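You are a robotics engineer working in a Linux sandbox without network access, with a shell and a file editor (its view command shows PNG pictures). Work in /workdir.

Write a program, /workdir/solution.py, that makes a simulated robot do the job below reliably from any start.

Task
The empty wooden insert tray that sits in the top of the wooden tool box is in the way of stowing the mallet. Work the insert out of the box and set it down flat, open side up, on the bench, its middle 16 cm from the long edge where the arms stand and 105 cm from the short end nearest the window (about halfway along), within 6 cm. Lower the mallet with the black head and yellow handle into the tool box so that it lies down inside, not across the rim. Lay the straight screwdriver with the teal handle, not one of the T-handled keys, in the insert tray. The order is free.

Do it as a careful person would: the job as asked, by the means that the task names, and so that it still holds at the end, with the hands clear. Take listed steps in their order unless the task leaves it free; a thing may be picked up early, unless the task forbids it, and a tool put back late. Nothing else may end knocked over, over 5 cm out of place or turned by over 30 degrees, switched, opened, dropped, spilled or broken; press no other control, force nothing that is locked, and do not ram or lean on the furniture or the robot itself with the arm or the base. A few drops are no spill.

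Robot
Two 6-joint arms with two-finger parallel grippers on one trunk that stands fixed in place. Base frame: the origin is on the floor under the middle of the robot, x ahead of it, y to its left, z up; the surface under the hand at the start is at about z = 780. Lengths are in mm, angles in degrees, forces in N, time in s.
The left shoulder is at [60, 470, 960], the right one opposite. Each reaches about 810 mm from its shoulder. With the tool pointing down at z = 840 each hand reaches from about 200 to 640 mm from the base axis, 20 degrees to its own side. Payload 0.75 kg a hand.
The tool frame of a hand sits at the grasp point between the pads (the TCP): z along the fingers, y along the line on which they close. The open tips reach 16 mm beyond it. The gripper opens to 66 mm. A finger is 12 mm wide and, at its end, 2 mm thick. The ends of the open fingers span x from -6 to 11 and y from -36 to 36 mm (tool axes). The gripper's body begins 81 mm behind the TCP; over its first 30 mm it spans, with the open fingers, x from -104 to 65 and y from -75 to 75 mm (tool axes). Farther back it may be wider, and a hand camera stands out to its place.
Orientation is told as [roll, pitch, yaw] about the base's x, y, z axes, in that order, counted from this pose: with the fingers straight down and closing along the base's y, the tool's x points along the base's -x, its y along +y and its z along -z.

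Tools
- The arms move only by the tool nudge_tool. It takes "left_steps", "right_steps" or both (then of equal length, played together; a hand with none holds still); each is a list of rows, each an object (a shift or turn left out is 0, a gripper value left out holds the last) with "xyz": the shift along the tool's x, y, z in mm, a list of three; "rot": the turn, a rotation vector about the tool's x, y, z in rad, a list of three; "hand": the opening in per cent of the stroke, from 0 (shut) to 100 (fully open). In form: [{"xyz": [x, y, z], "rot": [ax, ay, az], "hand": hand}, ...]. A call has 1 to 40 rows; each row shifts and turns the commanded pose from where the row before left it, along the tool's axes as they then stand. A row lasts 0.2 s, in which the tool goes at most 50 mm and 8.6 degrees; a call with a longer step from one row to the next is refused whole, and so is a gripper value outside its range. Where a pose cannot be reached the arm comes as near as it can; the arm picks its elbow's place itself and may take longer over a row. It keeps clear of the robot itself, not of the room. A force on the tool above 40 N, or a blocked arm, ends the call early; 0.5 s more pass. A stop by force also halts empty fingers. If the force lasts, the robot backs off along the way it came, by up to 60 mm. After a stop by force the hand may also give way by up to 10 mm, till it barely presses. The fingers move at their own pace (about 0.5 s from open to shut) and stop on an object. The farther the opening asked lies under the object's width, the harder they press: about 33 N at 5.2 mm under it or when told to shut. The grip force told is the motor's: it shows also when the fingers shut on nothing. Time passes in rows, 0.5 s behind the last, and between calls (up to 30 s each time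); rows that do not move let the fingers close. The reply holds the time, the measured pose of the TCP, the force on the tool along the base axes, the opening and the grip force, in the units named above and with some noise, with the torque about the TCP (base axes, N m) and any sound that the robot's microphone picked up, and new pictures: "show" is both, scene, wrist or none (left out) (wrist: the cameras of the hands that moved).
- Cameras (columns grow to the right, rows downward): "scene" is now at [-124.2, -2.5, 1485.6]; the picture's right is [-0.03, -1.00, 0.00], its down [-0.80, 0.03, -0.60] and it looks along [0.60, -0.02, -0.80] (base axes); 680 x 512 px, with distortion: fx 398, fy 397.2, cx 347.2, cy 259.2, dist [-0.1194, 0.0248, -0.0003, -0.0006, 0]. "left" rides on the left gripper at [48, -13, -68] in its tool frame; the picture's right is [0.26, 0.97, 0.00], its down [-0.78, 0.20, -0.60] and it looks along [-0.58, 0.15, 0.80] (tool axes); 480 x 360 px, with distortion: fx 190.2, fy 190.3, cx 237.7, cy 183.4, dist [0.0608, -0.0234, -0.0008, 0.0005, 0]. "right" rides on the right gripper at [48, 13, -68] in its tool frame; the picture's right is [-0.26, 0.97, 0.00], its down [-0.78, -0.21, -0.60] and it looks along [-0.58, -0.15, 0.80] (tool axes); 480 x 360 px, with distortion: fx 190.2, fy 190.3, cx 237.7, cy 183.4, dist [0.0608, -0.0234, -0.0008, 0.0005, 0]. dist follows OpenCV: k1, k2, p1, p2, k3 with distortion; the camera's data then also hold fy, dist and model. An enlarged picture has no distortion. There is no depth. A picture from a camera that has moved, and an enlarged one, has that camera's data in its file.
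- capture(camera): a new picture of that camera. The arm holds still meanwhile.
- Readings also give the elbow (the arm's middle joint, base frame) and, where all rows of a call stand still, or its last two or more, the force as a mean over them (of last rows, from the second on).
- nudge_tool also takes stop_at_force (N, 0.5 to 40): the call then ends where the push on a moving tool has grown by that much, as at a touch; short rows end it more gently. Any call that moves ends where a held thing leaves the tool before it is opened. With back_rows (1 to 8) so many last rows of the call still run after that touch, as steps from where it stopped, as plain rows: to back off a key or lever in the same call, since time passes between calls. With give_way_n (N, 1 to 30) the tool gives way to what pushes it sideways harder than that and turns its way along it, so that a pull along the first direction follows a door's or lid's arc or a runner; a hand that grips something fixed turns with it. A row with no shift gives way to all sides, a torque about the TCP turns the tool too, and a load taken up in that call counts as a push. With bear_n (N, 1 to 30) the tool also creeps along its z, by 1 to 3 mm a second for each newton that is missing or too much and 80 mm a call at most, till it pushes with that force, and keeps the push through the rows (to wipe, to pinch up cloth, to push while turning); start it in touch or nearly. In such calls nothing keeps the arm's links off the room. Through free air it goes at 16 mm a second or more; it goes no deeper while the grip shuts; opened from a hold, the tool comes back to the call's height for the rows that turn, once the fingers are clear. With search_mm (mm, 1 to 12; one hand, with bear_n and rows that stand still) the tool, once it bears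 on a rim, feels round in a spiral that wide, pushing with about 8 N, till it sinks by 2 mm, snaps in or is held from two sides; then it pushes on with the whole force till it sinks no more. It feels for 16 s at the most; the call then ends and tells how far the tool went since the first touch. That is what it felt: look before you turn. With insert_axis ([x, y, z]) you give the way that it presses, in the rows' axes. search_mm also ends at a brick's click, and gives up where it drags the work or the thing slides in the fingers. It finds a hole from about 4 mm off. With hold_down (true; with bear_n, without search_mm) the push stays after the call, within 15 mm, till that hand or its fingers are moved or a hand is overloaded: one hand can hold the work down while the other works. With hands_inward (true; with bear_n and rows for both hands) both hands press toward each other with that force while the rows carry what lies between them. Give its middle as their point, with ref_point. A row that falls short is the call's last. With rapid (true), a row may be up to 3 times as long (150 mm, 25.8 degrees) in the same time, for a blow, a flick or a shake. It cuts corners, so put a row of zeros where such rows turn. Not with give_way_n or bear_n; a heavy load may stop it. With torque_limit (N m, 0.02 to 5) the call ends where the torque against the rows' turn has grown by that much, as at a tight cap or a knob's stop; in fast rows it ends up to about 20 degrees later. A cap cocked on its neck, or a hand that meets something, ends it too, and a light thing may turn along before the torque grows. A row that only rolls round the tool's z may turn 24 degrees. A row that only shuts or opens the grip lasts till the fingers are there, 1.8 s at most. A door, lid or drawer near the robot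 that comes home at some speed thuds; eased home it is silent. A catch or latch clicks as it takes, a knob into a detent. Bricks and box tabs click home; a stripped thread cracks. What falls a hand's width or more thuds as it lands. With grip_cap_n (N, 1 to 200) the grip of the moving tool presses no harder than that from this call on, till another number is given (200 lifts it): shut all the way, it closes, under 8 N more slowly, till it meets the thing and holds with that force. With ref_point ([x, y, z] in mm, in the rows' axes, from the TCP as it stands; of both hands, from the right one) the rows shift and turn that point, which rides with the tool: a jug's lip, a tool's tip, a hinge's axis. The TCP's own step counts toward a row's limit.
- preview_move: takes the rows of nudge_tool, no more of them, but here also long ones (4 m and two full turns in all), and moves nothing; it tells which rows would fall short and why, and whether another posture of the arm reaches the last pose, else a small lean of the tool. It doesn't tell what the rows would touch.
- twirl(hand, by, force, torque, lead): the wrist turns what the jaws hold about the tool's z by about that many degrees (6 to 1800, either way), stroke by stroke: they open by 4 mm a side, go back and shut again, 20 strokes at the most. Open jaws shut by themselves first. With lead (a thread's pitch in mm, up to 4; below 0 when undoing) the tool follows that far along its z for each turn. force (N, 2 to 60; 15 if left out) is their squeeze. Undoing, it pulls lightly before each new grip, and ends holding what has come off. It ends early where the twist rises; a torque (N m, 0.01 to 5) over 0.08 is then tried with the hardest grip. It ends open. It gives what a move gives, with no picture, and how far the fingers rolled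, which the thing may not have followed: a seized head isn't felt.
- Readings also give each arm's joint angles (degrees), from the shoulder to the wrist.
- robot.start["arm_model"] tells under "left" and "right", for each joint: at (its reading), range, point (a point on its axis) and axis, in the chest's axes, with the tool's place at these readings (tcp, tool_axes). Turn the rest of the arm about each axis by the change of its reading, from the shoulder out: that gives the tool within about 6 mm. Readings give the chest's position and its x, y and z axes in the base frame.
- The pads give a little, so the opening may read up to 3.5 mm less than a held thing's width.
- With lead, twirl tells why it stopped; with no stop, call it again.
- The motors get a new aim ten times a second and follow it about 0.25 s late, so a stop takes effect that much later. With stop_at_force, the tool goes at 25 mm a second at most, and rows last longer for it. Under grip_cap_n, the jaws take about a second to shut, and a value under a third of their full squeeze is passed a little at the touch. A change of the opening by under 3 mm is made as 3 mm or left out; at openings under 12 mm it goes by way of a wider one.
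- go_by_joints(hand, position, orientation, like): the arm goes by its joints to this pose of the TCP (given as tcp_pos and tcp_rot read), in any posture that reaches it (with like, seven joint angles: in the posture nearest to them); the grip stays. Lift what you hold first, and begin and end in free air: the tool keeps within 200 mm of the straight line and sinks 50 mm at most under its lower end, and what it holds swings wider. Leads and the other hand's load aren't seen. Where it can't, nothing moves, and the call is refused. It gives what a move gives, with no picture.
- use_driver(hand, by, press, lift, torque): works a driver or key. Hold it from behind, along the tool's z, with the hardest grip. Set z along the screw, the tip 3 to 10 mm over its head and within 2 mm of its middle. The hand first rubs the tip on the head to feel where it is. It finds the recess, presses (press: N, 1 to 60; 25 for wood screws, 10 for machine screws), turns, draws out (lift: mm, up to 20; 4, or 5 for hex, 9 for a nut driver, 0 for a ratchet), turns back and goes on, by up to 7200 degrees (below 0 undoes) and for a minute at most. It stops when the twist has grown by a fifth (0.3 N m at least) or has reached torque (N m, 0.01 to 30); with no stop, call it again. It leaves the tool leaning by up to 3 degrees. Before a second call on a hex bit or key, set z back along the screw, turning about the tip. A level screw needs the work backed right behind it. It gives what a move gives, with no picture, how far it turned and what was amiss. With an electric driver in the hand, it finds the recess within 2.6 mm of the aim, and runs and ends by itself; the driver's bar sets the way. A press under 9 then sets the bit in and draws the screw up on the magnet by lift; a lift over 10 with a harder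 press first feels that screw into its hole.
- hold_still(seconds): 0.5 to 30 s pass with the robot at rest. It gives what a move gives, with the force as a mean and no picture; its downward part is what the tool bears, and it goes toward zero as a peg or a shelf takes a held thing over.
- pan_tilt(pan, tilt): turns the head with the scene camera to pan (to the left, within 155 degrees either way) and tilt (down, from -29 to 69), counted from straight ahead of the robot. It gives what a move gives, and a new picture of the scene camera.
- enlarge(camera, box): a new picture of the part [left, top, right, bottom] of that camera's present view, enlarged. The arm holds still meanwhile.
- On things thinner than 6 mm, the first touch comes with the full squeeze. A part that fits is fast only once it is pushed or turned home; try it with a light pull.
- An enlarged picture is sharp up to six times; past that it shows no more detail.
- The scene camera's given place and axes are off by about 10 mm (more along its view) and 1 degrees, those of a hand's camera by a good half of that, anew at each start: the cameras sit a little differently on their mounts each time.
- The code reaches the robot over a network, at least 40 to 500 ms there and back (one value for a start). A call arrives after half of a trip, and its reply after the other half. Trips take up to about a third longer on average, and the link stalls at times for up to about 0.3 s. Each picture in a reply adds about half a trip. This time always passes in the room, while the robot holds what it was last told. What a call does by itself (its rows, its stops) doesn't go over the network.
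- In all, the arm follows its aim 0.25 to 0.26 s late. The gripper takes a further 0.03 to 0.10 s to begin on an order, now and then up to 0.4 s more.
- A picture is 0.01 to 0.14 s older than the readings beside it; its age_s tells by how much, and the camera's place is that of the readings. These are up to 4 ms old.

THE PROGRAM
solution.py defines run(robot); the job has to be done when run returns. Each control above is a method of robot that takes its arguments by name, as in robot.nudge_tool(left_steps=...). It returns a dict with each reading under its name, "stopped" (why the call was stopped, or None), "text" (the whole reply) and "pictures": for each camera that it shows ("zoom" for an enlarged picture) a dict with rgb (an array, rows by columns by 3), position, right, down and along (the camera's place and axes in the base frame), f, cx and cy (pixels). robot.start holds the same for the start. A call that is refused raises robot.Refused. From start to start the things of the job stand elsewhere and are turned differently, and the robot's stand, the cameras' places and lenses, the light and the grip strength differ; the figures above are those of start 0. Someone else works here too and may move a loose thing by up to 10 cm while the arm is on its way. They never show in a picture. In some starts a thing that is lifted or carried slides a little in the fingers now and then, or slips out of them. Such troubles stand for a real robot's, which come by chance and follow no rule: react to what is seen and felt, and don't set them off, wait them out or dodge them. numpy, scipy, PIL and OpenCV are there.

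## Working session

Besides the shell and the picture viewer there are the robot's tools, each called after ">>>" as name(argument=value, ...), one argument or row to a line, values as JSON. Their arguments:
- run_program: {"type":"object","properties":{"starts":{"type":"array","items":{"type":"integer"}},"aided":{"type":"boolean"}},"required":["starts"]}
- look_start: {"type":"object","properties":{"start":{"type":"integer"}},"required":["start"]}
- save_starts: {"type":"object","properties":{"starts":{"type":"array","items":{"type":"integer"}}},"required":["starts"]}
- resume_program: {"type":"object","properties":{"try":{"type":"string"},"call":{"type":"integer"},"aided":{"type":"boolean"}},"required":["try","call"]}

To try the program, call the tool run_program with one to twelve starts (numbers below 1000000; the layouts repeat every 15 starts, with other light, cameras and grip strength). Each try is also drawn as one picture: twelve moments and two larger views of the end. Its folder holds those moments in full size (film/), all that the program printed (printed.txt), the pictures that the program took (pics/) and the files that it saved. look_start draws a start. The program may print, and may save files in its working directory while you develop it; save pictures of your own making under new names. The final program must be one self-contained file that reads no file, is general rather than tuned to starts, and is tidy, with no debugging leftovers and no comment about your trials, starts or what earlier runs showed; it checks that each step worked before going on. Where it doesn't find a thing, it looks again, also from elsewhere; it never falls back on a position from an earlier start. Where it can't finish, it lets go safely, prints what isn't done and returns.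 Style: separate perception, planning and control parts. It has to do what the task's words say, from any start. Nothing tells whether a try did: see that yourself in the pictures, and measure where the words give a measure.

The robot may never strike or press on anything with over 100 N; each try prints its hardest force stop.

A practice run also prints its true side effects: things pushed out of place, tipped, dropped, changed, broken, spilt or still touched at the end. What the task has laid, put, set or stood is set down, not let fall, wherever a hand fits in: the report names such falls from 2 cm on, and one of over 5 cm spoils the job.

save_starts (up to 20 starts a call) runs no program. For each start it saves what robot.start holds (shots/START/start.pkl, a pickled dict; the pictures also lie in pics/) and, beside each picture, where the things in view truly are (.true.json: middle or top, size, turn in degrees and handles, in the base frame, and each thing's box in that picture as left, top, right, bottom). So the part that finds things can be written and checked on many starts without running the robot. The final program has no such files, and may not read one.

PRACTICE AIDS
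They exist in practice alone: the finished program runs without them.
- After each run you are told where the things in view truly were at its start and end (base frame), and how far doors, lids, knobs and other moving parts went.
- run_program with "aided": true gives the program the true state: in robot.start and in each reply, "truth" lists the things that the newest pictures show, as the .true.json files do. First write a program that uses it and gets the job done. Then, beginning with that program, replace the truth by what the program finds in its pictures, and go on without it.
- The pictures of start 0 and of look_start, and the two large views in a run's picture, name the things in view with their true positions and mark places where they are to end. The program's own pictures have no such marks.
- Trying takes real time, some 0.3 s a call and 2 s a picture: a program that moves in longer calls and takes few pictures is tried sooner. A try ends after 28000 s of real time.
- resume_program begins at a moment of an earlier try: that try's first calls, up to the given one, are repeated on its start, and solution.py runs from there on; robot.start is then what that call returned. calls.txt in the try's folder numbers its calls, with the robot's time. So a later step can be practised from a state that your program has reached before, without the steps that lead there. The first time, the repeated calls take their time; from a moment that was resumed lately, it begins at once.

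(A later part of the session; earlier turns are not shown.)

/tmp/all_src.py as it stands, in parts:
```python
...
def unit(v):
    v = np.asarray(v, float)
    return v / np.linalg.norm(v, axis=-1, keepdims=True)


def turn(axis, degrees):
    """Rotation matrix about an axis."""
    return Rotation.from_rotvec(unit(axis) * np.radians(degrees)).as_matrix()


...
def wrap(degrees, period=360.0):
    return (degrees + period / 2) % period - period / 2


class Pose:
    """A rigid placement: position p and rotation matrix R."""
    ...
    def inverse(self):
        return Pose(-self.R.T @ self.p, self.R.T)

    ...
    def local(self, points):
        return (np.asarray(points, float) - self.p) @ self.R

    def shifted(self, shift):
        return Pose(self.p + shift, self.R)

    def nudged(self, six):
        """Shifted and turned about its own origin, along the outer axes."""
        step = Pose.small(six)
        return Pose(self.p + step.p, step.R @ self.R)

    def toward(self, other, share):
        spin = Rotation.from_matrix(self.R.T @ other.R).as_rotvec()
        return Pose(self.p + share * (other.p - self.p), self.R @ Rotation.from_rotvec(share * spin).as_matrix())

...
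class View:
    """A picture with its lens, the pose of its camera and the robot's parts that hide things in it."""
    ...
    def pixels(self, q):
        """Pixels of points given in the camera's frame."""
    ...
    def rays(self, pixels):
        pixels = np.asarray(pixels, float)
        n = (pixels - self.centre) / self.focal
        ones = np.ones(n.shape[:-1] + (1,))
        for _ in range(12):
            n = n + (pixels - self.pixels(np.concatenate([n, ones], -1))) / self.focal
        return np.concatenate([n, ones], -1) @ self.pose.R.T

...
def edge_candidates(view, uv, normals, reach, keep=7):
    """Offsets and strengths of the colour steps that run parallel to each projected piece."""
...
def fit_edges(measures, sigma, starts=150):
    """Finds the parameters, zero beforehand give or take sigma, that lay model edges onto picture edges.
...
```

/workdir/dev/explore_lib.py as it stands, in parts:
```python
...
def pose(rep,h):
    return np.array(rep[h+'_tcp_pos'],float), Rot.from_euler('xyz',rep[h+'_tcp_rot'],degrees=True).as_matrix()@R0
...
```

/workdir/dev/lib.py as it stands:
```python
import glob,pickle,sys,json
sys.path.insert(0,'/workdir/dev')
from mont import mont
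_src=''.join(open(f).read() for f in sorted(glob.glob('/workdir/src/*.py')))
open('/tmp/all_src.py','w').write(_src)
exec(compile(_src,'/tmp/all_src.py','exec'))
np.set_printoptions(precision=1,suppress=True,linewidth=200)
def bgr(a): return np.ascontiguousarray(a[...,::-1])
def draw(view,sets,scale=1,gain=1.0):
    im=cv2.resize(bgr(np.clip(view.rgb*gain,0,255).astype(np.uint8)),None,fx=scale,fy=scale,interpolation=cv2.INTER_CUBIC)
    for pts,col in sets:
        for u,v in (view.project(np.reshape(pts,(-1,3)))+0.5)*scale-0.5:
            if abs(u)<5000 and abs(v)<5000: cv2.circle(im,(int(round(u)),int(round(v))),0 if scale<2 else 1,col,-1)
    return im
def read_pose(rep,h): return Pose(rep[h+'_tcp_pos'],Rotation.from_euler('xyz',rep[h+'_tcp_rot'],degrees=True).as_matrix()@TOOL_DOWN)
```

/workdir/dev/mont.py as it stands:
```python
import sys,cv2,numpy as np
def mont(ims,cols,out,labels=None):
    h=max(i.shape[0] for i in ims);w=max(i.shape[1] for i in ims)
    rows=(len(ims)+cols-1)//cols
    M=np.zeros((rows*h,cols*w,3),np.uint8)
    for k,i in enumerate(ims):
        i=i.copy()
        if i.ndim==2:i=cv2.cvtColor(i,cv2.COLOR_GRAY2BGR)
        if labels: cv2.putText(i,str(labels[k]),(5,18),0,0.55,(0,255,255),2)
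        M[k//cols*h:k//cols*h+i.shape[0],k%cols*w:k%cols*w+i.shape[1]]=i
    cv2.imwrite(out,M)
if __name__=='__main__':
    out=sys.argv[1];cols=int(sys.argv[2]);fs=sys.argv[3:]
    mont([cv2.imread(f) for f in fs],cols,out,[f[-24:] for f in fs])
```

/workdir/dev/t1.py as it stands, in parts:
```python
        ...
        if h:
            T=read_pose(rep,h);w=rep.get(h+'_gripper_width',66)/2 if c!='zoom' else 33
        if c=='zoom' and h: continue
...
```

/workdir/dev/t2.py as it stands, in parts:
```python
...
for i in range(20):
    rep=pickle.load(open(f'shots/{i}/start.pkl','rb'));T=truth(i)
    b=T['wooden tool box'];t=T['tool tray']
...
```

View /workdir/view/a.png

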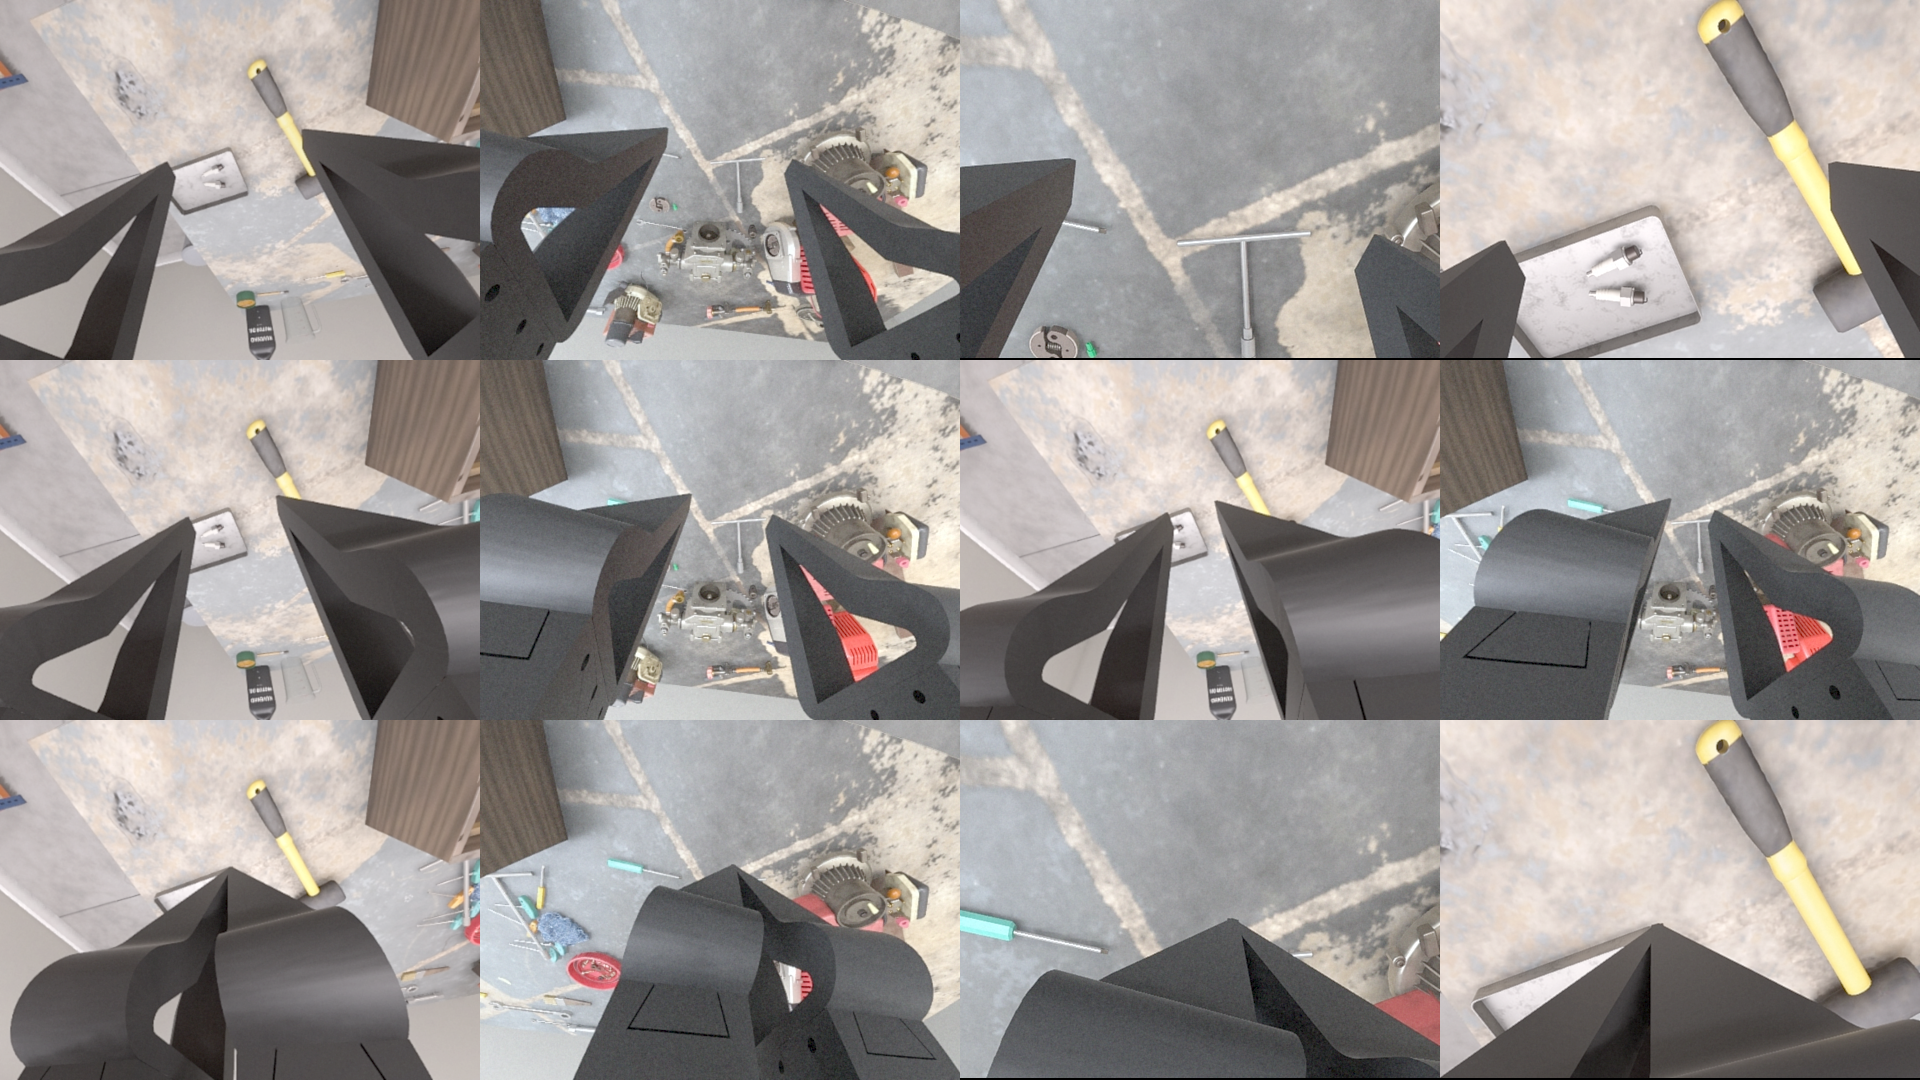

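```bash
cd /workdir; cat > dev/t3.py <<'E'
from lib import *
L=pickle.load(open('runs/004_start0/log.pkl','rb'))
reps=[r for t,r in L if t.startswith('w')]
def tv(rep,h):
    v=View(rep['pictures'][h]);v.pose=read_pose(rep,h).inverse()@v.told;return v
v=tv(reps[0],'left');print(v.pose)
def aty(v,px,y):
    r=v.rays(px);return v.pose.p+r*(y-v.pose.p[1])/r[1]
for px in [(187,128),(185,148),(100,310)]: print(px,aty(v,px,-33))
for px in [(313,159),(305,175),(335,305),(440,280)]: print(px,aty(v,px,33))
v=tv(reps[0],'right');print(v.pose)
for px in [(303,129),(303,150),(410,340)]: print(px,aty(v,px,33))
for px in [(168,163),(174,177),(130,350)]: print(px,aty(v,px,-33))
ims=[]
for h in('left','right'):
    for r in reps[:2]:
        ims.append(cv2.resize(bgr((255*(r['pictures'][h]['rgb']/255.)**0.5).astype(np.uint8)),None,fx=2,fy=2,interpolation=cv2.INTER_CUBIC))
mont(ims[::2],2,'view/a.png')
E
python3 dev/t3.py
```

```text
[48.6, -12.2, -67.9] [-36.7, 0.0, 75.2]
(187, 128) [ -5.3 -33.   56.9]
(185, 148) [-20.4 -33.   57.1]
(100, 310) [-17.7 -33.  -45.8]
(313, 159) [14.7 33.  10.7]
(305, 175) [ 6.1 33.   9.7]
(335, 305) [ -6.9  33.  -42.2]
(440, 280) [ 23.2  33.  -49.3]
[48.1, 12.3, -67.2] [-36.7, 0.1, 104.8]
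(303, 129) [ 8.8 33.  18.3]
(303, 150) [-3.4 33.  20.7]
(410, 340) [ -7.4  33.  -54.4]
(168, 163) [ 10.2 -33.   14.3]
(174, 177) [  2.8 -33.   12.7]
(130, 350) [ -9.9 -33.  -51.5]
```

View /workdir/view/a.png

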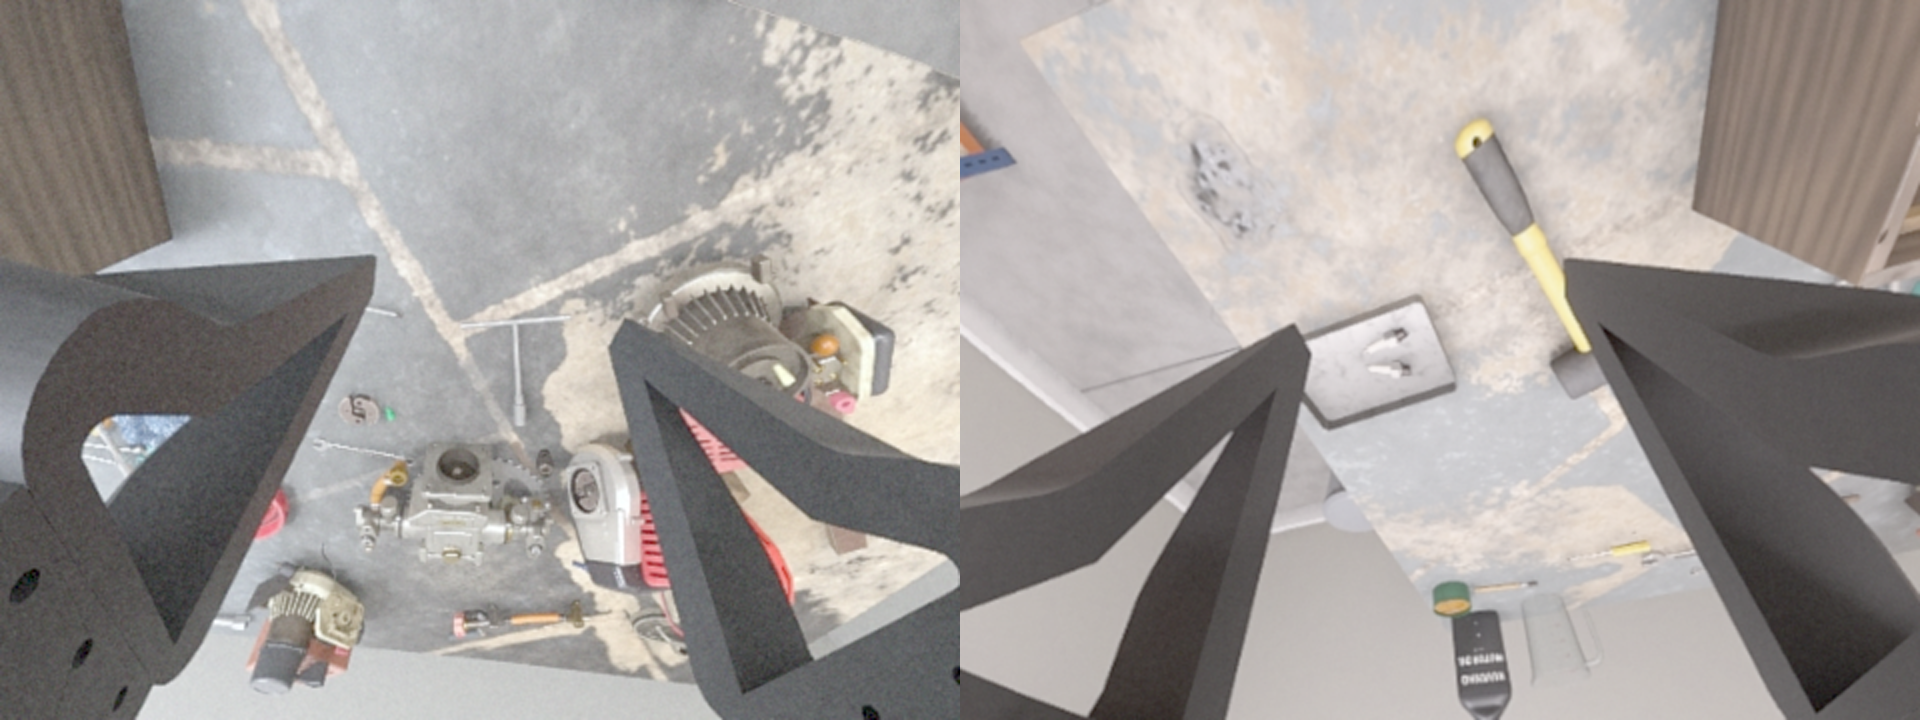

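```bash
cd /workdir; cat > dev/t4.py <<'E'
from lib import *
groups=[]
for run in('004_start0','004_start4'):
    L=pickle.load(open(f'runs/{run}/log.pkl','rb'))
    reps=[r for t,r in L if t in('w100','w65','w35')]
    for h in('left','right'): groups.append((h,reps))
for i in range(1,20):
    if i==4:continue
    r=pickle.load(open(f'shots/{i}/start.pkl','rb'))
    for h in('left','right'): groups.append((h,[r]))
def tv(rep,h):
    v=View(rep['pictures'][h]);v.pose=read_pose(rep,h).inverse()@v.told;v.w=rep[h+'_gripper_width'];return v
G=[(h,[tv(r,h) for r in reps]) for h,reps in groups]
def pieces(sh,h,w):
    xa,za,xb,zb,xk,xd,xc,yc,dy,th=sh
    near=-1 if h=='left' else 1
    g=w/2+dy;E=[]
    for s in(-1,1):
        E.append((((xa,s*g,za),(xb,s*g,zb)),1));E.append((((xb,s*g,zb),(xk,s*g,-40)),6))
    E.append((((xa,near*(g+th),za),(xc,near*(g+yc),-15)),4));E.append((((xa,-near*g,za),(xd,-near*g,-15)),4))
    out=[]
    for (a,b),n in E:
        a=np.array(a);b=np.array(b)
        out.append(a+((np.arange(n)[:,None]+np.linspace(.08,.92,7))/n)[...,None]*(b-a))
    return np.concatenate(out)
sh=np.array([10,15,0,15,-8,17,17,14,0,1.5])
X=np.zeros((len(G),6));S=np.array([4,4,4,.5,.5,.5])
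for it in range(4):
    obs=[];scs=[]
    for k,(h,vs) in enumerate(G):
        x,sc,cov=fit_edges([(v,(lambda x,v=v:v.pose.nudged(x).local(pieces(sh,h,v.w)))) for v in vs],S,200);X[k]=x;scs.append(sc)
        for v in vs:
            uv=v.pixels(v.pose.nudged(x).local(pieces(sh,h,v.w)));n=unit(uv[:,-1]-uv[:,0])@np.array([[0,1.],[-1,0]])
            pl,st=edge_candidates(v,uv,n,8);j=np.argmax(st*np.exp(-.5*(pl/4)**2),1);pl=pl[np.arange(len(j)),j];st=st[np.arange(len(j)),j]
            obs.append((k,h,v,uv[:,3]+n*pl[:,None],n,st*(abs(pl)<8)))
    def res(z):
        s=z[:10];Y=z[10:].reshape(-1,6)
        return np.concatenate([((v.pixels(v.pose.nudged(Y[k]).local(pieces(s,h,v.w)[:,3]))-u)*n).sum(1)*w/0.7 for k,h,v,u,n,w in obs]+[(Y/S).ravel(),(s-sh)/10])
    from scipy.sparse import lil_matrix
    z0=np.r_[sh,X.ravel()];M=lil_matrix((len(res(z0)),len(z0)));r=0
    for k,h,v,u,n,w in obs: M[r:r+len(w),:10]=1;M[r:r+len(w),10+6*k:16+6*k]=1;r+=len(w)
    for j in range(X.size):M[r+j,10+j]=1
    M[r+X.size:,:10]=1
    o=least_squares(res,z0,jac_sparsity=M,loss='soft_l1',max_nfev=25)
    sh=o.x[:10];X=o.x[10:].reshape(-1,6)
    print(np.round(sh,2),np.mean(scs),np.min(scs),X.mean(0),X.std(0))
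print(X[:,:3].T,np.round(scs,2))
ims=[]
for k in (0,1,2,3,6,7,10,11):
    h,vs=G[k];v=vs[0];p=v.pose;v.pose=p.nudged(X[k]);ims.append(draw(v,[(pieces(sh,h,v.w),(0,255,0))],1,1.3))
mont(ims,4,'view/a.png')
E
time python3 dev/t4.py
```

```text
[ 10.7  10.8  -1.1  30.7 -13.1  16.4  15.9  12.3   1.7   2.2] 0.6139239907073841 0.4621658422362262 [ 0.2 -0.2  1.8  0.1  0.  -0. ] [4.  4.  5.3 1.2 0.4 0.9]
[ 11.4   4.3  -1.2  41.8 -15.3  15.9  15.4  12.3   2.4   4.5] 0.6628603483754402 0.5320690265087632 [ 0.2  0.   1.4  0.1 -0.   0.1] [4.4 3.7 5.2 1.2 0.3 0.5]
[ 12.3  -0.1  -0.1  48.7 -15.7  16.   15.1  12.4   2.7   6. ] 0.655436500305232 0.503558068973266 [ 0.3 -0.5  0.9 -0.   0.  -0. ] [4.2 3.9 4.2 1.2 0.3 0.7]
[ 11.    3.6  -0.2  49.1 -16.2  15.8  15.2  12.1   2.8   5.5] 0.65706711968785 0.47637398692031585 [ 0.2 -0.3  0.6  0.   0.  -0. ] [4.2 3.7 4.1 1.2 0.4 0.6]
[[-1.7 -1.3  1.4 -3.6  4.2  1.8 -1.6  0.1  2.6 -4.  -4.9  1.7  3.7 -1.4 -1.5  0.  -4.  -7.   3.4  0.4 -7.7  0.7  5.2 -4.1  0.8 -5.   9.7  0.   6.1  2.2 10.2  3.2 -0.5 -3.7  1.2  8.4 -6.3  0.7 -0.2
  -2.9]
 [-4.7  0.5  0.3 -9.2 -5.1 -5.8  4.8 -5.9  2.5 -7.1  2.4  2.4  0.1  5.5  0.4 -0.1  1.5  3.6  4.1 -0.1 -1.4 -0.7  0.4  1.2 -2.  -3.7  2.1 -4.  -0.2 -2.  -0.3 -1.   7.2 -0.8  1.4 -4.6  6.8 -3.9 -0.2
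   2.5]
 [-4.8  1.2  2.8  3.2 -7.6 -1.1  7.   2.9  3.5  3.9  3.3 -2.2 -0.9 -0.8  6.2 -2.5  5.2  0.6  1.5 -4.1 -7.5  2.7  7.1  7.2 -6.3  2.9 -3.3  3.7  0.5 -4.5 -2.4 -0.9  4.2  0.8 -1.2  0.1  7.9 -2.7 -4.2
   3.4]] [0.6 0.6 0.6 0.5 0.7 0.7 0.7 0.8 0.7 0.8 0.5 0.7 0.7 0.6 0.5 0.8 0.7 0.7 0.7 0.7 0.7 0.8 0.7 0.6 0.5 0.7 0.6 0.8 0.5 0.8 0.6 0.8 0.7 0.6 0.7 0.8 0.7 0.8 0.5 0.7]
real	0m10.364s
user	0m10.311s
sys	0m0.216s
```

```bash
cd /workdir; python3 - <<'E'
import sys;sys.path.insert(0,'dev')
from lib import *
ims=[]
for run in('004_start0','004_start4'):
  L=pickle.load(open(f'runs/{run}/log.pkl','rb'))
  for tag,rep in L[3:6]:
    if tag=='w100': r0=rep;continue
    p=rep['pictures']['zoom'];h=tag[1:]
    v=View(p);v.pose=read_pose(r0,h).inverse()@v.told
    print(run,h,v.pose,v.focal,v.centre)
    ims.append(cv2.resize(bgr((255*(p['rgb'][120:]/255.)**0.5).astype(np.uint8)),None,fx=2,fy=2,interpolation=cv2.INTER_CUBIC))
mont(ims,2,'view/a.png')
E
```

```text
004_start0 left [48.7, -12.2, -67.9] [-36.7, 0.0, 75.2] [463. 463.] [234.7 293.7]
004_start0 right [48.1, 12.3, -67.2] [-36.7, 0.1, 104.8] [463. 463.] [234.7 293.7]
004_start4 left [46.8, -12.9, -67.8] [-36.6, -0.1, 75.1] [463. 463.] [234.7 293.7]
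004_start4 right [47.3, 12.6, -67.5] [-36.6, -0.0, 104.8] [463. 463.] [234.7 293.7]
```

View /workdir/view/a.png

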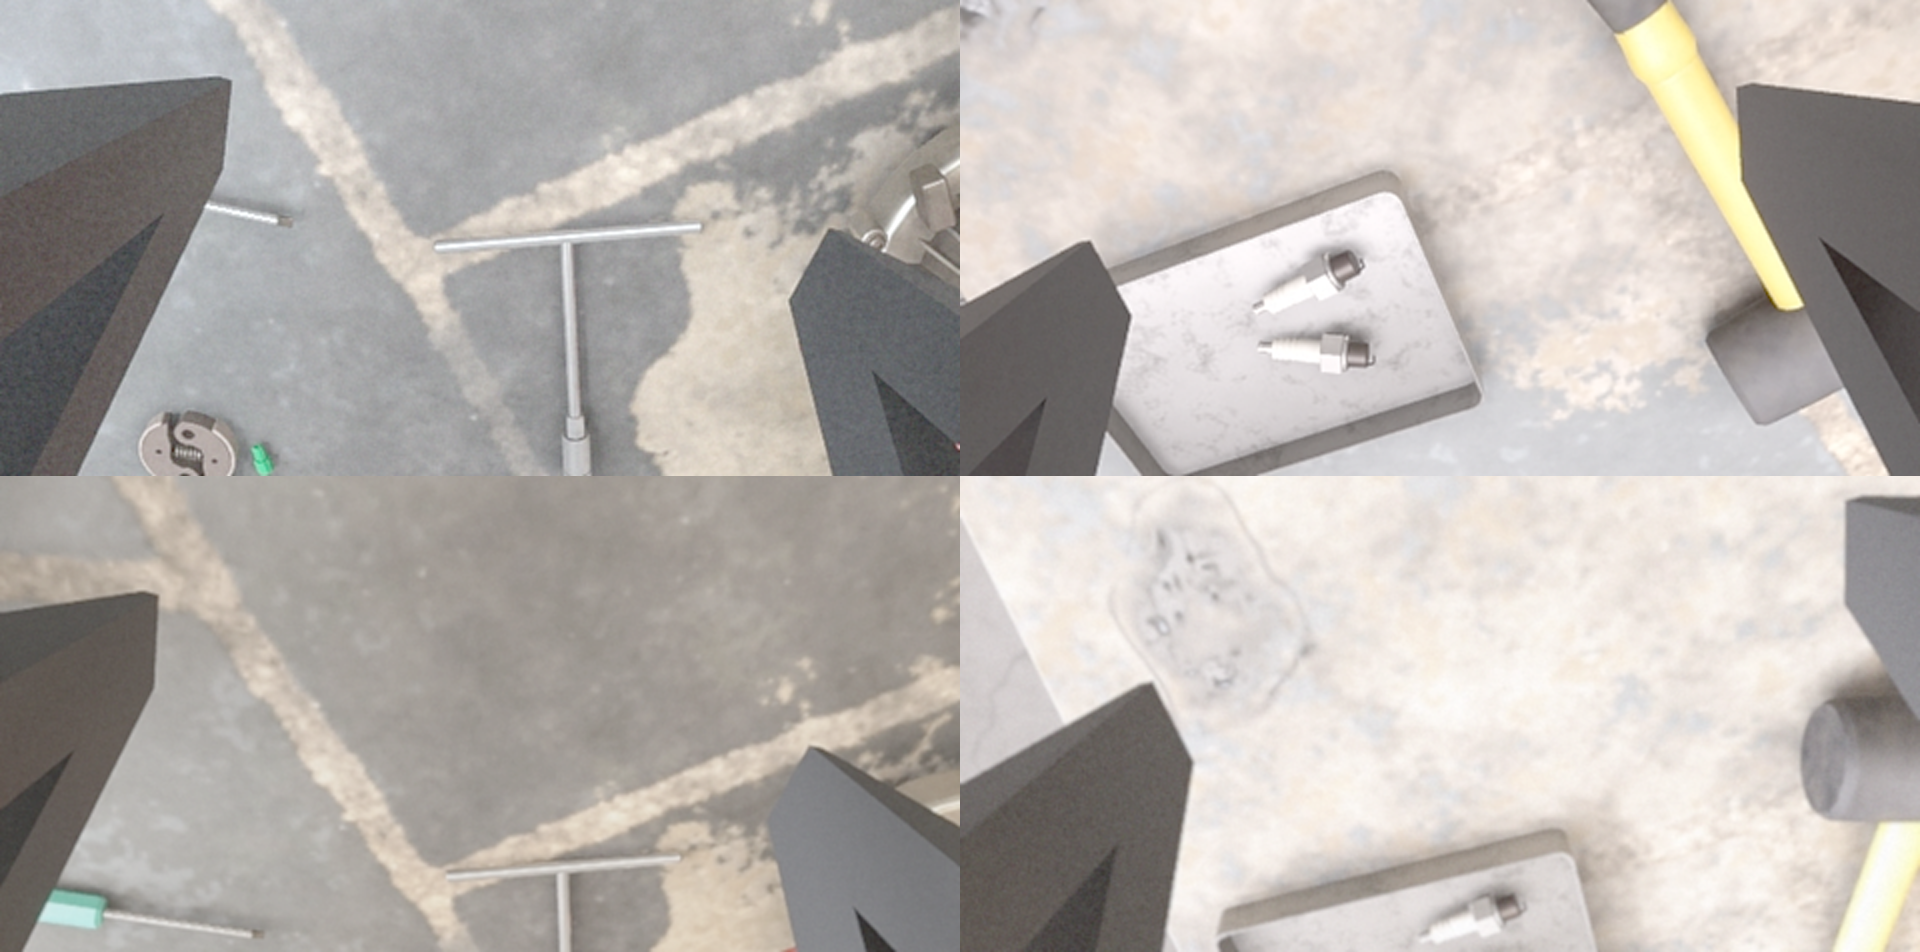

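```bash
cd /workdir; python3 - <<'E'
import re
s=open('dev/t4.py').read()
s=s.replace("xa,za,xb,zb,xk,xd,xc,yc,dy,th=sh","xa,za,xb,xe,xk,xd,xc,yc,dy,th=sh;zb=za")
s=s.replace("E.append((((xa,s*g,za),(xb,s*g,zb)),1));E.append((((xb,s*g,zb),(xk,s*g,-40)),6))","E.append((((xa,s*g,za),(xb,s*g,zb)),2));E.append((((xb,s*g,zb),(xk,s*g,-20)),4))")
s=s.replace("E.append((((xa,near*(g+th),za),(xc,near*(g+yc),-15)),4));E.append((((xa,-near*g,za),(xd,-near*g,-15)),4))","E.append((((xa,near*(g+th),za),(xc,near*(g+yc),-5)),3));E.append((((xa,-near*g,za),(xd,-near*g,-5)),3))")
s=s.replace("sh=np.array([10,15,0,15,-8,17,17,14,0,1.5])","sh=np.array([9,15,-3,0,-8,13,13,10,0,1.5]);sh0=sh.copy()")
s=s.replace("(s-sh)/10]","(s-sh0)/np.array([5,2,5,5,5,5,5,5,.3,.5])]").replace("range(4):","range(5):")
open('dev/t4.py','w').write(s)
E
time python3 dev/t4.py
```

```text
[ 8.7 20.  -2.3  0.  -9.4 14.  13.  10.8  0.8 -1.4] 0.6767292178413185 0.5318835218827671 [0.2 0.1 1.  0.2 0.  0.1] [4.5 3.5 4.6 0.9 0.2 0.7]
[  8.3  21.2  -2.7   0.  -10.   13.9  13.4   9.    1.1  -2. ] 0.7817180471397377 0.387867985155611 [0.2 0.1 1.1 0.2 0.  0.1] [4.5 3.4 4.8 1.  0.2 0.5]
[  8.3  21.2  -2.8   0.  -10.   13.9  13.3   8.7   1.2  -2.4] 0.7814279654936286 0.39130214293082655 [ 0.3 -0.   0.8  0.1  0.   0.1] [4.5 3.3 4.7 1.1 0.2 0.4]
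[  8.2  21.   -2.8   0.  -10.1  13.9  13.2   8.9   1.2  -2.6] 0.776254804559888 0.35570049340961135 [ 0.2 -0.1  0.7  0.1  0.   0. ] [4.4 3.4 4.5 1.  0.2 0.4]
[  8.2  20.7  -2.8   0.  -10.   14.   13.2   8.7   1.2  -2.5] 0.7784357899327443 0.3822131306937837 [ 0.2 -0.1  0.6  0.1  0.   0. ] [4.4 3.4 4.5 1.  0.2 0.5]
[[-2.8 -1.7  2.3 -5.4  4.6  1.5  0.7  0.2  2.2 -2.1 -3.9  3.4  3.9 -4.1 -2.1 -0.2 -4.2 -7.4  3.2 -0.6 -8.4  0.2  5.1 -4.3  1.  -5.4  9.6  2.4  7.2  2.6 10.3  3.3 -1.1 -1.6  1.2  8.2 -6.7  0.1 -1.4
  -3.2]
 [-4.5 -0.2  1.1 -8.7 -4.3 -5.2  2.6 -6.9  2.4 -2.1  2.7  3.3  0.2  3.1  0.  -0.4  1.5  2.8  3.7  0.9  0.   0.3  0.8  0.7 -1.6 -4.3  1.9  0.4 -4.8  0.1 -0.  -1.1  7.4  1.8  0.8 -4.8  6.8 -3.7  0.8
   2.4]
 [-6.3  0.8  3.1  3.  -8.8 -1.8 -1.1  2.9  3.6 -5.4  8.6  0.7 -0.8  7.4  7.1 -3.4  5.8  0.5  1.9 -1.1 -4.1  2.9  7.7  7.5 -7.6  2.9 -3.  -3.5 -4.3 -5.3 -2.2 -1.3  4.1  1.5 -0.5  0.5  8.3 -3.1  1.
   3.7]] [0.7 0.7 0.7 0.7 0.8 0.8 0.6 0.8 0.9 0.8 0.9 0.7 0.9 0.7 0.8 0.8 0.8 0.9 0.9 0.7 0.8 0.8 0.9 0.8 0.8 0.8 0.9 0.8 0.8 0.8 0.8 0.8 0.9 0.6 0.8 0.7 0.9 0.8 0.4 0.8]
real	0m7.496s
user	0m7.543s
sys	0m0.144s
```

View /workdir/view/a.png

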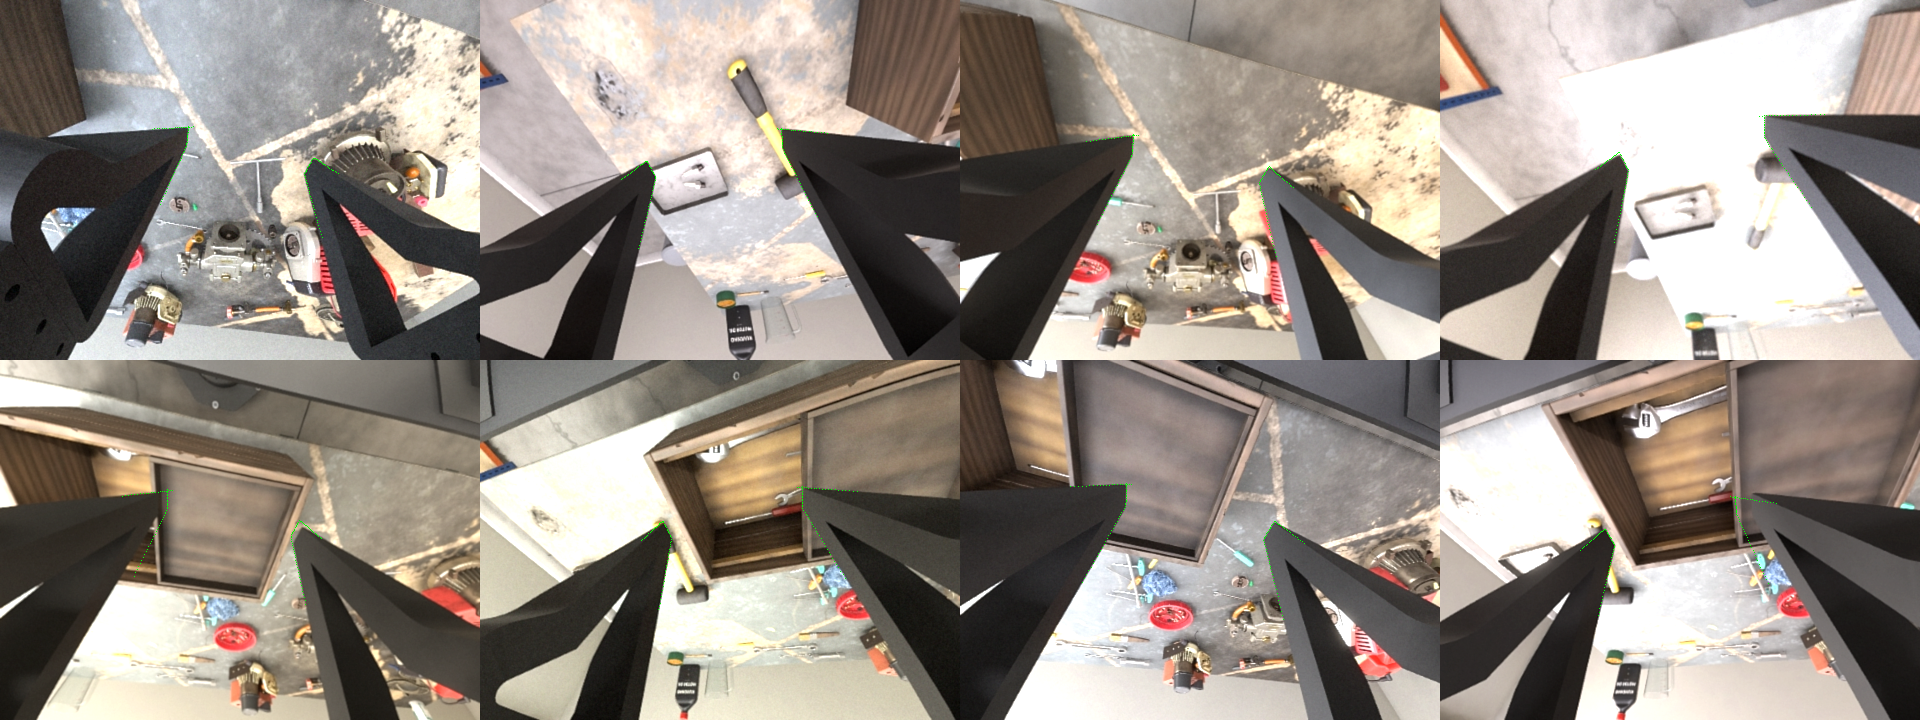

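```bash
cd /workdir; cat > src/50_kinematics.py <<'E'
# ----------------------------------------------------------------------------
# Planning: the arm's kinematics and shape
# ----------------------------------------------------------------------------

def about_z(a):
    c, s = np.cos(a), np.sin(a)
    return np.array([[c, -s, 0], [s, c, 0], [0, 0, 1]])


def about_y(a):
    c, s = np.cos(a), np.sin(a)
    return np.array([[c, 0, s], [0, 1, 0], [-s, 0, c]])


class Kinematics:
    """One arm: waist, shoulder, elbow and a spherical wrist. Joint angles are in degrees."""

    JOINTS = [0, 1, 3, 4, 5, 6]

    def __init__(self, start, side):
        model = start["arm_model"][side]
        points = np.array(model["point"]) + start["chest position"]
        self.shoulder, elbow, wrist = points[1], points[3], points[5]
        self.upper, self.fore = np.linalg.norm(elbow - self.shoulder), np.linalg.norm(wrist - elbow)
        self.hand = np.linalg.norm(np.array(model["tcp"]) + start["chest position"] - wrist)
        self.sense = np.sign(model["axis"][0][2])
        self.limits = np.array(model["range"])[self.JOINTS]
        bend = np.degrees(np.arccos(unit(elbow - self.shoulder) @ unit(wrist - elbow)))
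        self.crook = np.radians(model["at"][3] - bend)

    def frames(self, joints):
        """Elbow, wrist and tool pose."""
        q = np.radians(joints)
        base = about_z(self.sense * q[0])
        elbow = self.shoulder + self.upper * (base @ about_y(q[1] + self.crook))[:, 2]
        forearm = base @ about_y(q[1] + q[2])
        wrist = elbow + self.fore * forearm[:, 2]
        R = forearm @ about_z(self.sense * q[3]) @ about_y(q[4]) @ about_z(self.sense * q[5])
        return elbow, wrist, Pose(wrist + self.hand * R[:, 2], R)

    def spare(self, tool):
        """How much farther the wrist could go from the shoulder, in mm."""
        return self.upper + self.fore - np.linalg.norm(tool.p - self.hand * tool.R[:, 2] - self.shoulder)

    def solve(self, tool, near=None):
        """Elbow-up joint angles for a tool pose, the rolls continued from near; None if out of reach."""
        d = tool.p - self.hand * tool.R[:, 2] - self.shoulder
        span = np.linalg.norm(d)
        if not 150 < span < self.upper + self.fore - 1:
            return None
        way = np.arctan2(d[1], d[0])
        lean = np.arccos(d[2] / span) - np.arccos((self.upper ** 2 + span ** 2 - self.fore ** 2) / (2 * self.upper * span))
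        bend = np.arccos((span ** 2 - self.upper ** 2 - self.fore ** 2) / (2 * self.upper * self.fore))
        M = (about_z(way) @ about_y(lean + bend)).T @ tool.R
        q = np.degrees([self.sense * way, lean - self.crook, bend + self.crook, self.sense * np.arctan2(M[1, 2], M[0, 2]),
                        np.arccos(np.clip(M[2, 2], -1, 1)), self.sense * np.arctan2(M[2, 1], -M[2, 0])])
        if near is not None:
            q[[3, 5]] = near[[3, 5]] + wrap(q[[3, 5]] - near[[3, 5]])
        return q

    def slack(self, joints):
        """Degrees left to the nearest joint limit or to the wrist's straight posture."""
        return min((joints - self.limits[:, 0]).min(), (self.limits[:, 1] - joints).min(), joints[4] - 8)


E
cat > dev/build_exp.sh <<'E'
cat src/*.py dev/exp_common.py $1 > solution.py
E
cat > dev/exp_common.py <<'E'
import pickle
np.set_printoptions(precision=1,suppress=True,linewidth=200)
def rd(rep,h): return Pose(rep[h+'_tcp_pos'],Rotation.from_euler('xyz',rep[h+'_tcp_rot'],degrees=True).as_matrix()@TOOL_DOWN)
def tp(p,yaw=0,pitch=0,roll=0): return Pose(p,turn(UP,yaw)@turn([1,0,0],roll)@turn([0,1,0],-pitch)@TOOL_DOWN)
class X:
    def __init__(s,robot):
        s.r=robot;s.last=robot.start;s.log=[('start',robot.start)];s.cmd={h:rd(s.last,h) for h in('left','right')};s.k={h:Kinematics(robot.start,h) for h in s.cmd}
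    def keep(s,tag,rep):
        if 'left_tcp_pos' in rep: s.last=rep
        s.log.append((tag,rep));return rep
    def go(s,h,T,tag='go',mm=25,deg=6,hand=None,rest=0,**kw):
        a=s.cmd[h];d,g=a.gap(T);n=int(min(40-rest,max(1,np.ceil(d/mm),np.ceil(g/deg))));rows=[];prev=a
        for i in range(n):
            b=a.toward(T,(i+1)/n);st=prev.inverse()@b;prev=b
            rows.append({'xyz':st.p.tolist(),'rot':Rotation.from_matrix(st.R).as_rotvec().tolist()})
            if hand is not None: rows[-1]['hand']=hand
        rep=s.keep(tag,s.r.nudge_tool(**{h+'_steps':rows+[{}]*rest},**kw));s.cmd[h]=T
        if rep['stopped']:
            m=rd(rep,h);u=np.clip((m.p-a.p)@(T.p-a.p)/max(d*d,1e-6),0,1);s.cmd[h]=a.toward(T,u)
        s.show(h,tag);return rep
    def hold(s,h,t):
        s.keep('hold',s.r.hold_still(seconds=t));s.show(h,'hold')
    def show(s,h,tag):
        rep=s.last;m=rd(rep,h);c=s.cmd[h]
        print(tag,h[0],'t',rep['time'],'cmd',c.p,'err',m.p-c.p,Rotation.from_matrix(m.R@c.R.T).as_rotvec(degrees=True),'sp %.0f'%s.k[h].spare(c),'F',rep[h+'_force'],'w',rep[h+'_gripper_width'],rep[h+'_grasp_force'],(rep['stopped'] or '')[:70])
    def tr(s,name):
        for t in s.last.get('truth',[]):
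            if t['name']==name and 'centre' in t: print('   truth',name,t['centre'],t['yaw'],t['tilt'],t['foot_top_z']);return t
    def save(s): pickle.dump(s.log,open('log.pkl','wb'))
E
cat > dev/e1.py <<'E'
def run(robot):
    x=X(robot)
    try: go(x,robot)
    finally: x.save()
def go(x,robot):
    for h in x.k:
        print(x.k[h].solve(rd(x.last,h)),x.last[h+'_joint angles'])
    t=x.tr('tool tray');b=x.tr('wooden tool box');c=np.array(t['centre']);gx,gy=c[0],c[1]-95
    x.go('right',tp([300,-520,1150]));x.hold('right',1);x.hold('right',3)
    L='left'
    x.go(L,tp([gx-20,gy+30,1010],0,33));x.hold(L,1);x.hold(L,2)
    x.go(L,tp([gx,gy,990],0,33),hand=60,show='both');x.hold(L,1)
    x.go(L,tp([gx,gy,960],0,33),mm=8,show='both');x.hold(L,1)
    x.go(L,tp([gx,gy,940],0,33),'touch',mm=3,stop_at_force=8,show='both');x.hold(L,1)
    x.go(L,x.cmd[L].shifted([0,0,2]),'up');
    x.go(L,x.cmd[L],'shut',hand=0,rest=3,show='both');x.tr('tool tray')
    for k in range(4):
        x.go(L,x.cmd[L].shifted([0,0,15]),'lift',mm=5,rest=2,show='both');x.tr('tool tray')
    x.go(L,x.cmd[L].shifted([0,100,20]),'left',mm=10,show='both');x.tr('tool tray');x.tr('wooden tool box')
    x.hold(L,3);x.tr('tool tray')
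    z=x.cmd[L].p[2]
    x.go(L,tp([gx+95,250,z],90,33),'turn',mm=12,deg=4,show='both');x.tr('tool tray')
    x.go(L,tp([gx+10,c[1]+261+100,z],180,33),'turn',mm=12,deg=4,show='both');x.tr('tool tray')
    x.go(L,tp([gx+10,c[1]+261+100,860],180,33),'lower',mm=10,show='both');x.tr('tool tray')
    for k in range(5):
        x.go(L,x.cmd[L].shifted([0,0,-13]),'lower',mm=5,rest=2,show='both');x.tr('tool tray')
    x.go(L,x.cmd[L],'open',hand=40,rest=3,show='both');x.tr('tool tray')
    x.go(L,x.cmd[L].shifted([0,0,150]),'up',mm=10,show='both');x.tr('tool tray')
E
sh dev/build_exp.sh dev/e1.py
```

```text
(no output)
```

>>> run_program(
  starts=[0],
  aided=true,
)

```text
start 0: the program ran to its end; ended at 69 s after 30 calls; force stops 0; side effects: none; picture: runs/005_start0/film.png
truly, at the start (base frame, mm): tool tray middle [340.0, 69.0, 942.0], turned -90.0 degrees; stone workbench top [800.0, 340.0, 780.0], turned -90.0 degrees; rubber mallet middle [480.0, -365.0, 809.0], turned 20.0 degrees; wooden tool box middle [347.0, -20.0, 869.0], turned -90.0 degrees; teal screwdriver middle [492.0, 334.0, 789.0], turned 89.0 degrees; tool tray top [340.0, 69.0, 934.0], turned -90.0 degrees; adjustable spanner middle [259.0, -85.0, 798.0], turned -89.0 degrees; long T-handle hex key middle [324.0, 50.0, 795.0], turned -96.0 degrees; 13 mm spanner middle [394.0, 34.0, 794.0], turned -78.0 degrees; long red screwdriver middle [435.0, -78.0, 800.0], turned -91.0 degrees
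truly, at the end (base frame, mm): tool tray middle [343.0, 310.0, 794.0], turned 72.0 degrees; stone workbench top [800.0, 340.0, 780.0], turned -90.0 degrees; rubber mallet middle [480.0, -365.0, 809.0], turned 20.0 degrees; wooden tool box middle [347.0, -18.0, 869.0], turned -90.0 degrees; teal screwdriver middle [492.0, 334.0, 789.0], turned 89.0 degrees; tool tray top [343.0, 310.0, 786.0], turned 72.0 degrees; short T-spanner middle [544.0, 560.0, 786.0], turned 18.0 degrees; loose clutch middle [646.0, 370.0, 785.0], turned -90.0 degrees; long T-handle hex key middle [323.0, 51.0, 795.0], turned -96.0 degrees; clutch rotor middle [425.0, 725.0, 840.0], turned to -0.0 degrees (shut 0.0, open 360.0); clutch drum middle [693.0, 514.0, 825.0], turned to 0.0 degrees (shut 0.0, open 360.0); stripped engine middle [451.0, 747.0, 844.0], turned -90.0 degrees; 10 mm spanner middle [729.0, 382.0, 783.0], turned -92.0 degrees; 13 mm spanner middle [394.0, 36.0, 794.0], turned -78.0 degrees; spark plug middle [508.0, -559.0, 791.0], turned -78.0 degrees; grease cup middle [775.0, 431.0, 833.0], turned 98.0 degrees
truly, parts that move: clutch rotor turns from 0 (shut) to 360 (open) degrees: -0 at the start, -0 to -0 on the way, -0 at the end; clutch drum turns from 0 (shut) to 360 (open) degrees: 0 at the start, 0 to 0 on the way, 0 at the end; clutch rotor turns from 0 (shut) to 360 (open) degrees: 0 at the start, 0 to 0 on the way, 0 at the end; clutch rotor turns from 0 (shut) to 360 (open) degrees: -0 at the start, -0 to -0 on the way, -0 at the end
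th tool tray [342.0, 72.0, 980.0] -91.0 1 [965.0, 996.0]
lift l t 34.5 cmd [ 340.   -26.  1014.9] err [-2.5 -1.  -2.1] [0.4 0.3 0.6] sp 36 F [-6.5, 21.6, -10.7] w 5.8 33.1 
   truth tool tray [342.0, 73.0, 999.0] -91.0 1 [984.0, 1014.0]
left l t 37.4 cmd [ 340.    74.  1034.9] err [ -1.9  -3.3 -13.5] [1.4 1.1 0.8] sp 111 F [8.6, -21.3, 0.2] w 5.8 33.2 
   truth tool tray [342.0, 171.0, 1009.0] -91.0 1 [993.0, 1024.0]
   truth wooden tool box [347.0, -18.0, 869.0] -90.0 0 [780.0, 958.0]
hold l t 41.1 cmd [ 340.    74.  1034.9] err [ -2.2  -2.3 -13.7] [1.4 1.1 0.8] sp 111 F [6.9, -17.0, -2.1] w 5.8 32.9 
   truth tool tray [342.0, 172.0, 1009.0] -91.0 1 [993.0, 1025.0]
turn l t 46.3 cmd [ 435.   250.  1034.9] err [-0.8  0.   2.6] [-0.4 -0.1 -0.4] sp 51 F [-17.2, 15.6, -10.9] w 5.8 33.2 
   truth tool tray [340.0, 256.0, 1025.0] -2.0 1 [1008.0, 1043.0]
turn l t 50.8 cmd [ 350.   430.  1034.9] err [ 20.8 -34.8  -7.3] [ -0.2   1.7 -18.4] sp 138 F [19.9, -5.2, -0.3] w 5.8 32.9 
   truth tool tray [337.0, 306.0, 1017.0] 69.0 4 [993.0, 1041.0]
lower l t 55.1 cmd [350. 430. 860.] err [ 20.3 -32.    7.1] [ -1.2  -0.5 -18.7] sp 200 F [3.1, 2.3, 4.2] w 5.8 33.2 
   truth tool tray [338.0, 308.0, 863.0] 70.0 24 [798.0, 928.0]
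lower l t 56.8 cmd [350. 430. 847.] err [ 20.6 -32.3   6.8] [ -1.1  -0.5 -18.7] sp 202 F [1.1, 2.9, 4.1] w 5.8 32.4 
   truth tool tray [338.0, 308.0, 850.0] 70.0 24 [785.0, 915.0]
lower l t 58.5 cmd [350. 430. 834.] err [ 22.1 -32.1   9.5] [ -1.2  -0.7 -19.1] sp 203 F [4.6, 3.5, 11.1] w 5.8 33.0 
   truth tool tray [340.0, 308.0, 841.0] 70.0 21 [780.0, 903.0]
lower l t 59.8 cmd [350. 430. 821.] err [ 22.1 -31.4  14.3] [ -1.2  -0.7 -19. ] sp 204 F [5.9, 3.6, 11.1] w 5.8 33.1 
   truth tool tray [341.0, 309.0, 834.0] 71.0 17 [780.0, 888.0]
lower l t 61.4 cmd [350. 430. 808.] err [ 22.3 -31.1  13.2] [ -1.1  -0.6 -18.6] sp 205 F [1.7, 4.9, 9.9] w 6.1 33.2 
   truth tool tray [343.0, 308.0, 821.0] 72.0 11 [780.0, 863.0]
lower l t 63.1 cmd [350. 430. 795.] err [ 22.9 -31.   12.9] [ -0.9  -0.6 -18.3] sp 205 F [2.2, 4.6, 8.3] w 6.1 33.3 
   truth tool tray [346.0, 308.0, 807.0] 73.0 6 [780.0, 835.0]
open l t 65.6 cmd [350. 430. 795.] err [ 23.  -29.2  12.9] [ -0.4  -0.7 -18. ] sp 205 F [0.6, -0.7, -0.9] w 26.6 0.0 
   truth tool tray [343.0, 310.0, 794.0] 72.0 0 [780.0, 808.0]
up l t 69.3 cmd [350. 430. 945.] err [ 17.5 -33.   -3.8] [ -1.6   1.7 -18.8] sp 177 F [-0.6, -0.8, -8.8] w 26.6 0.0 
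   truth tool tray [343.0, 310.0, 794.0] 72.0 0 [780.0, 808.0]
```

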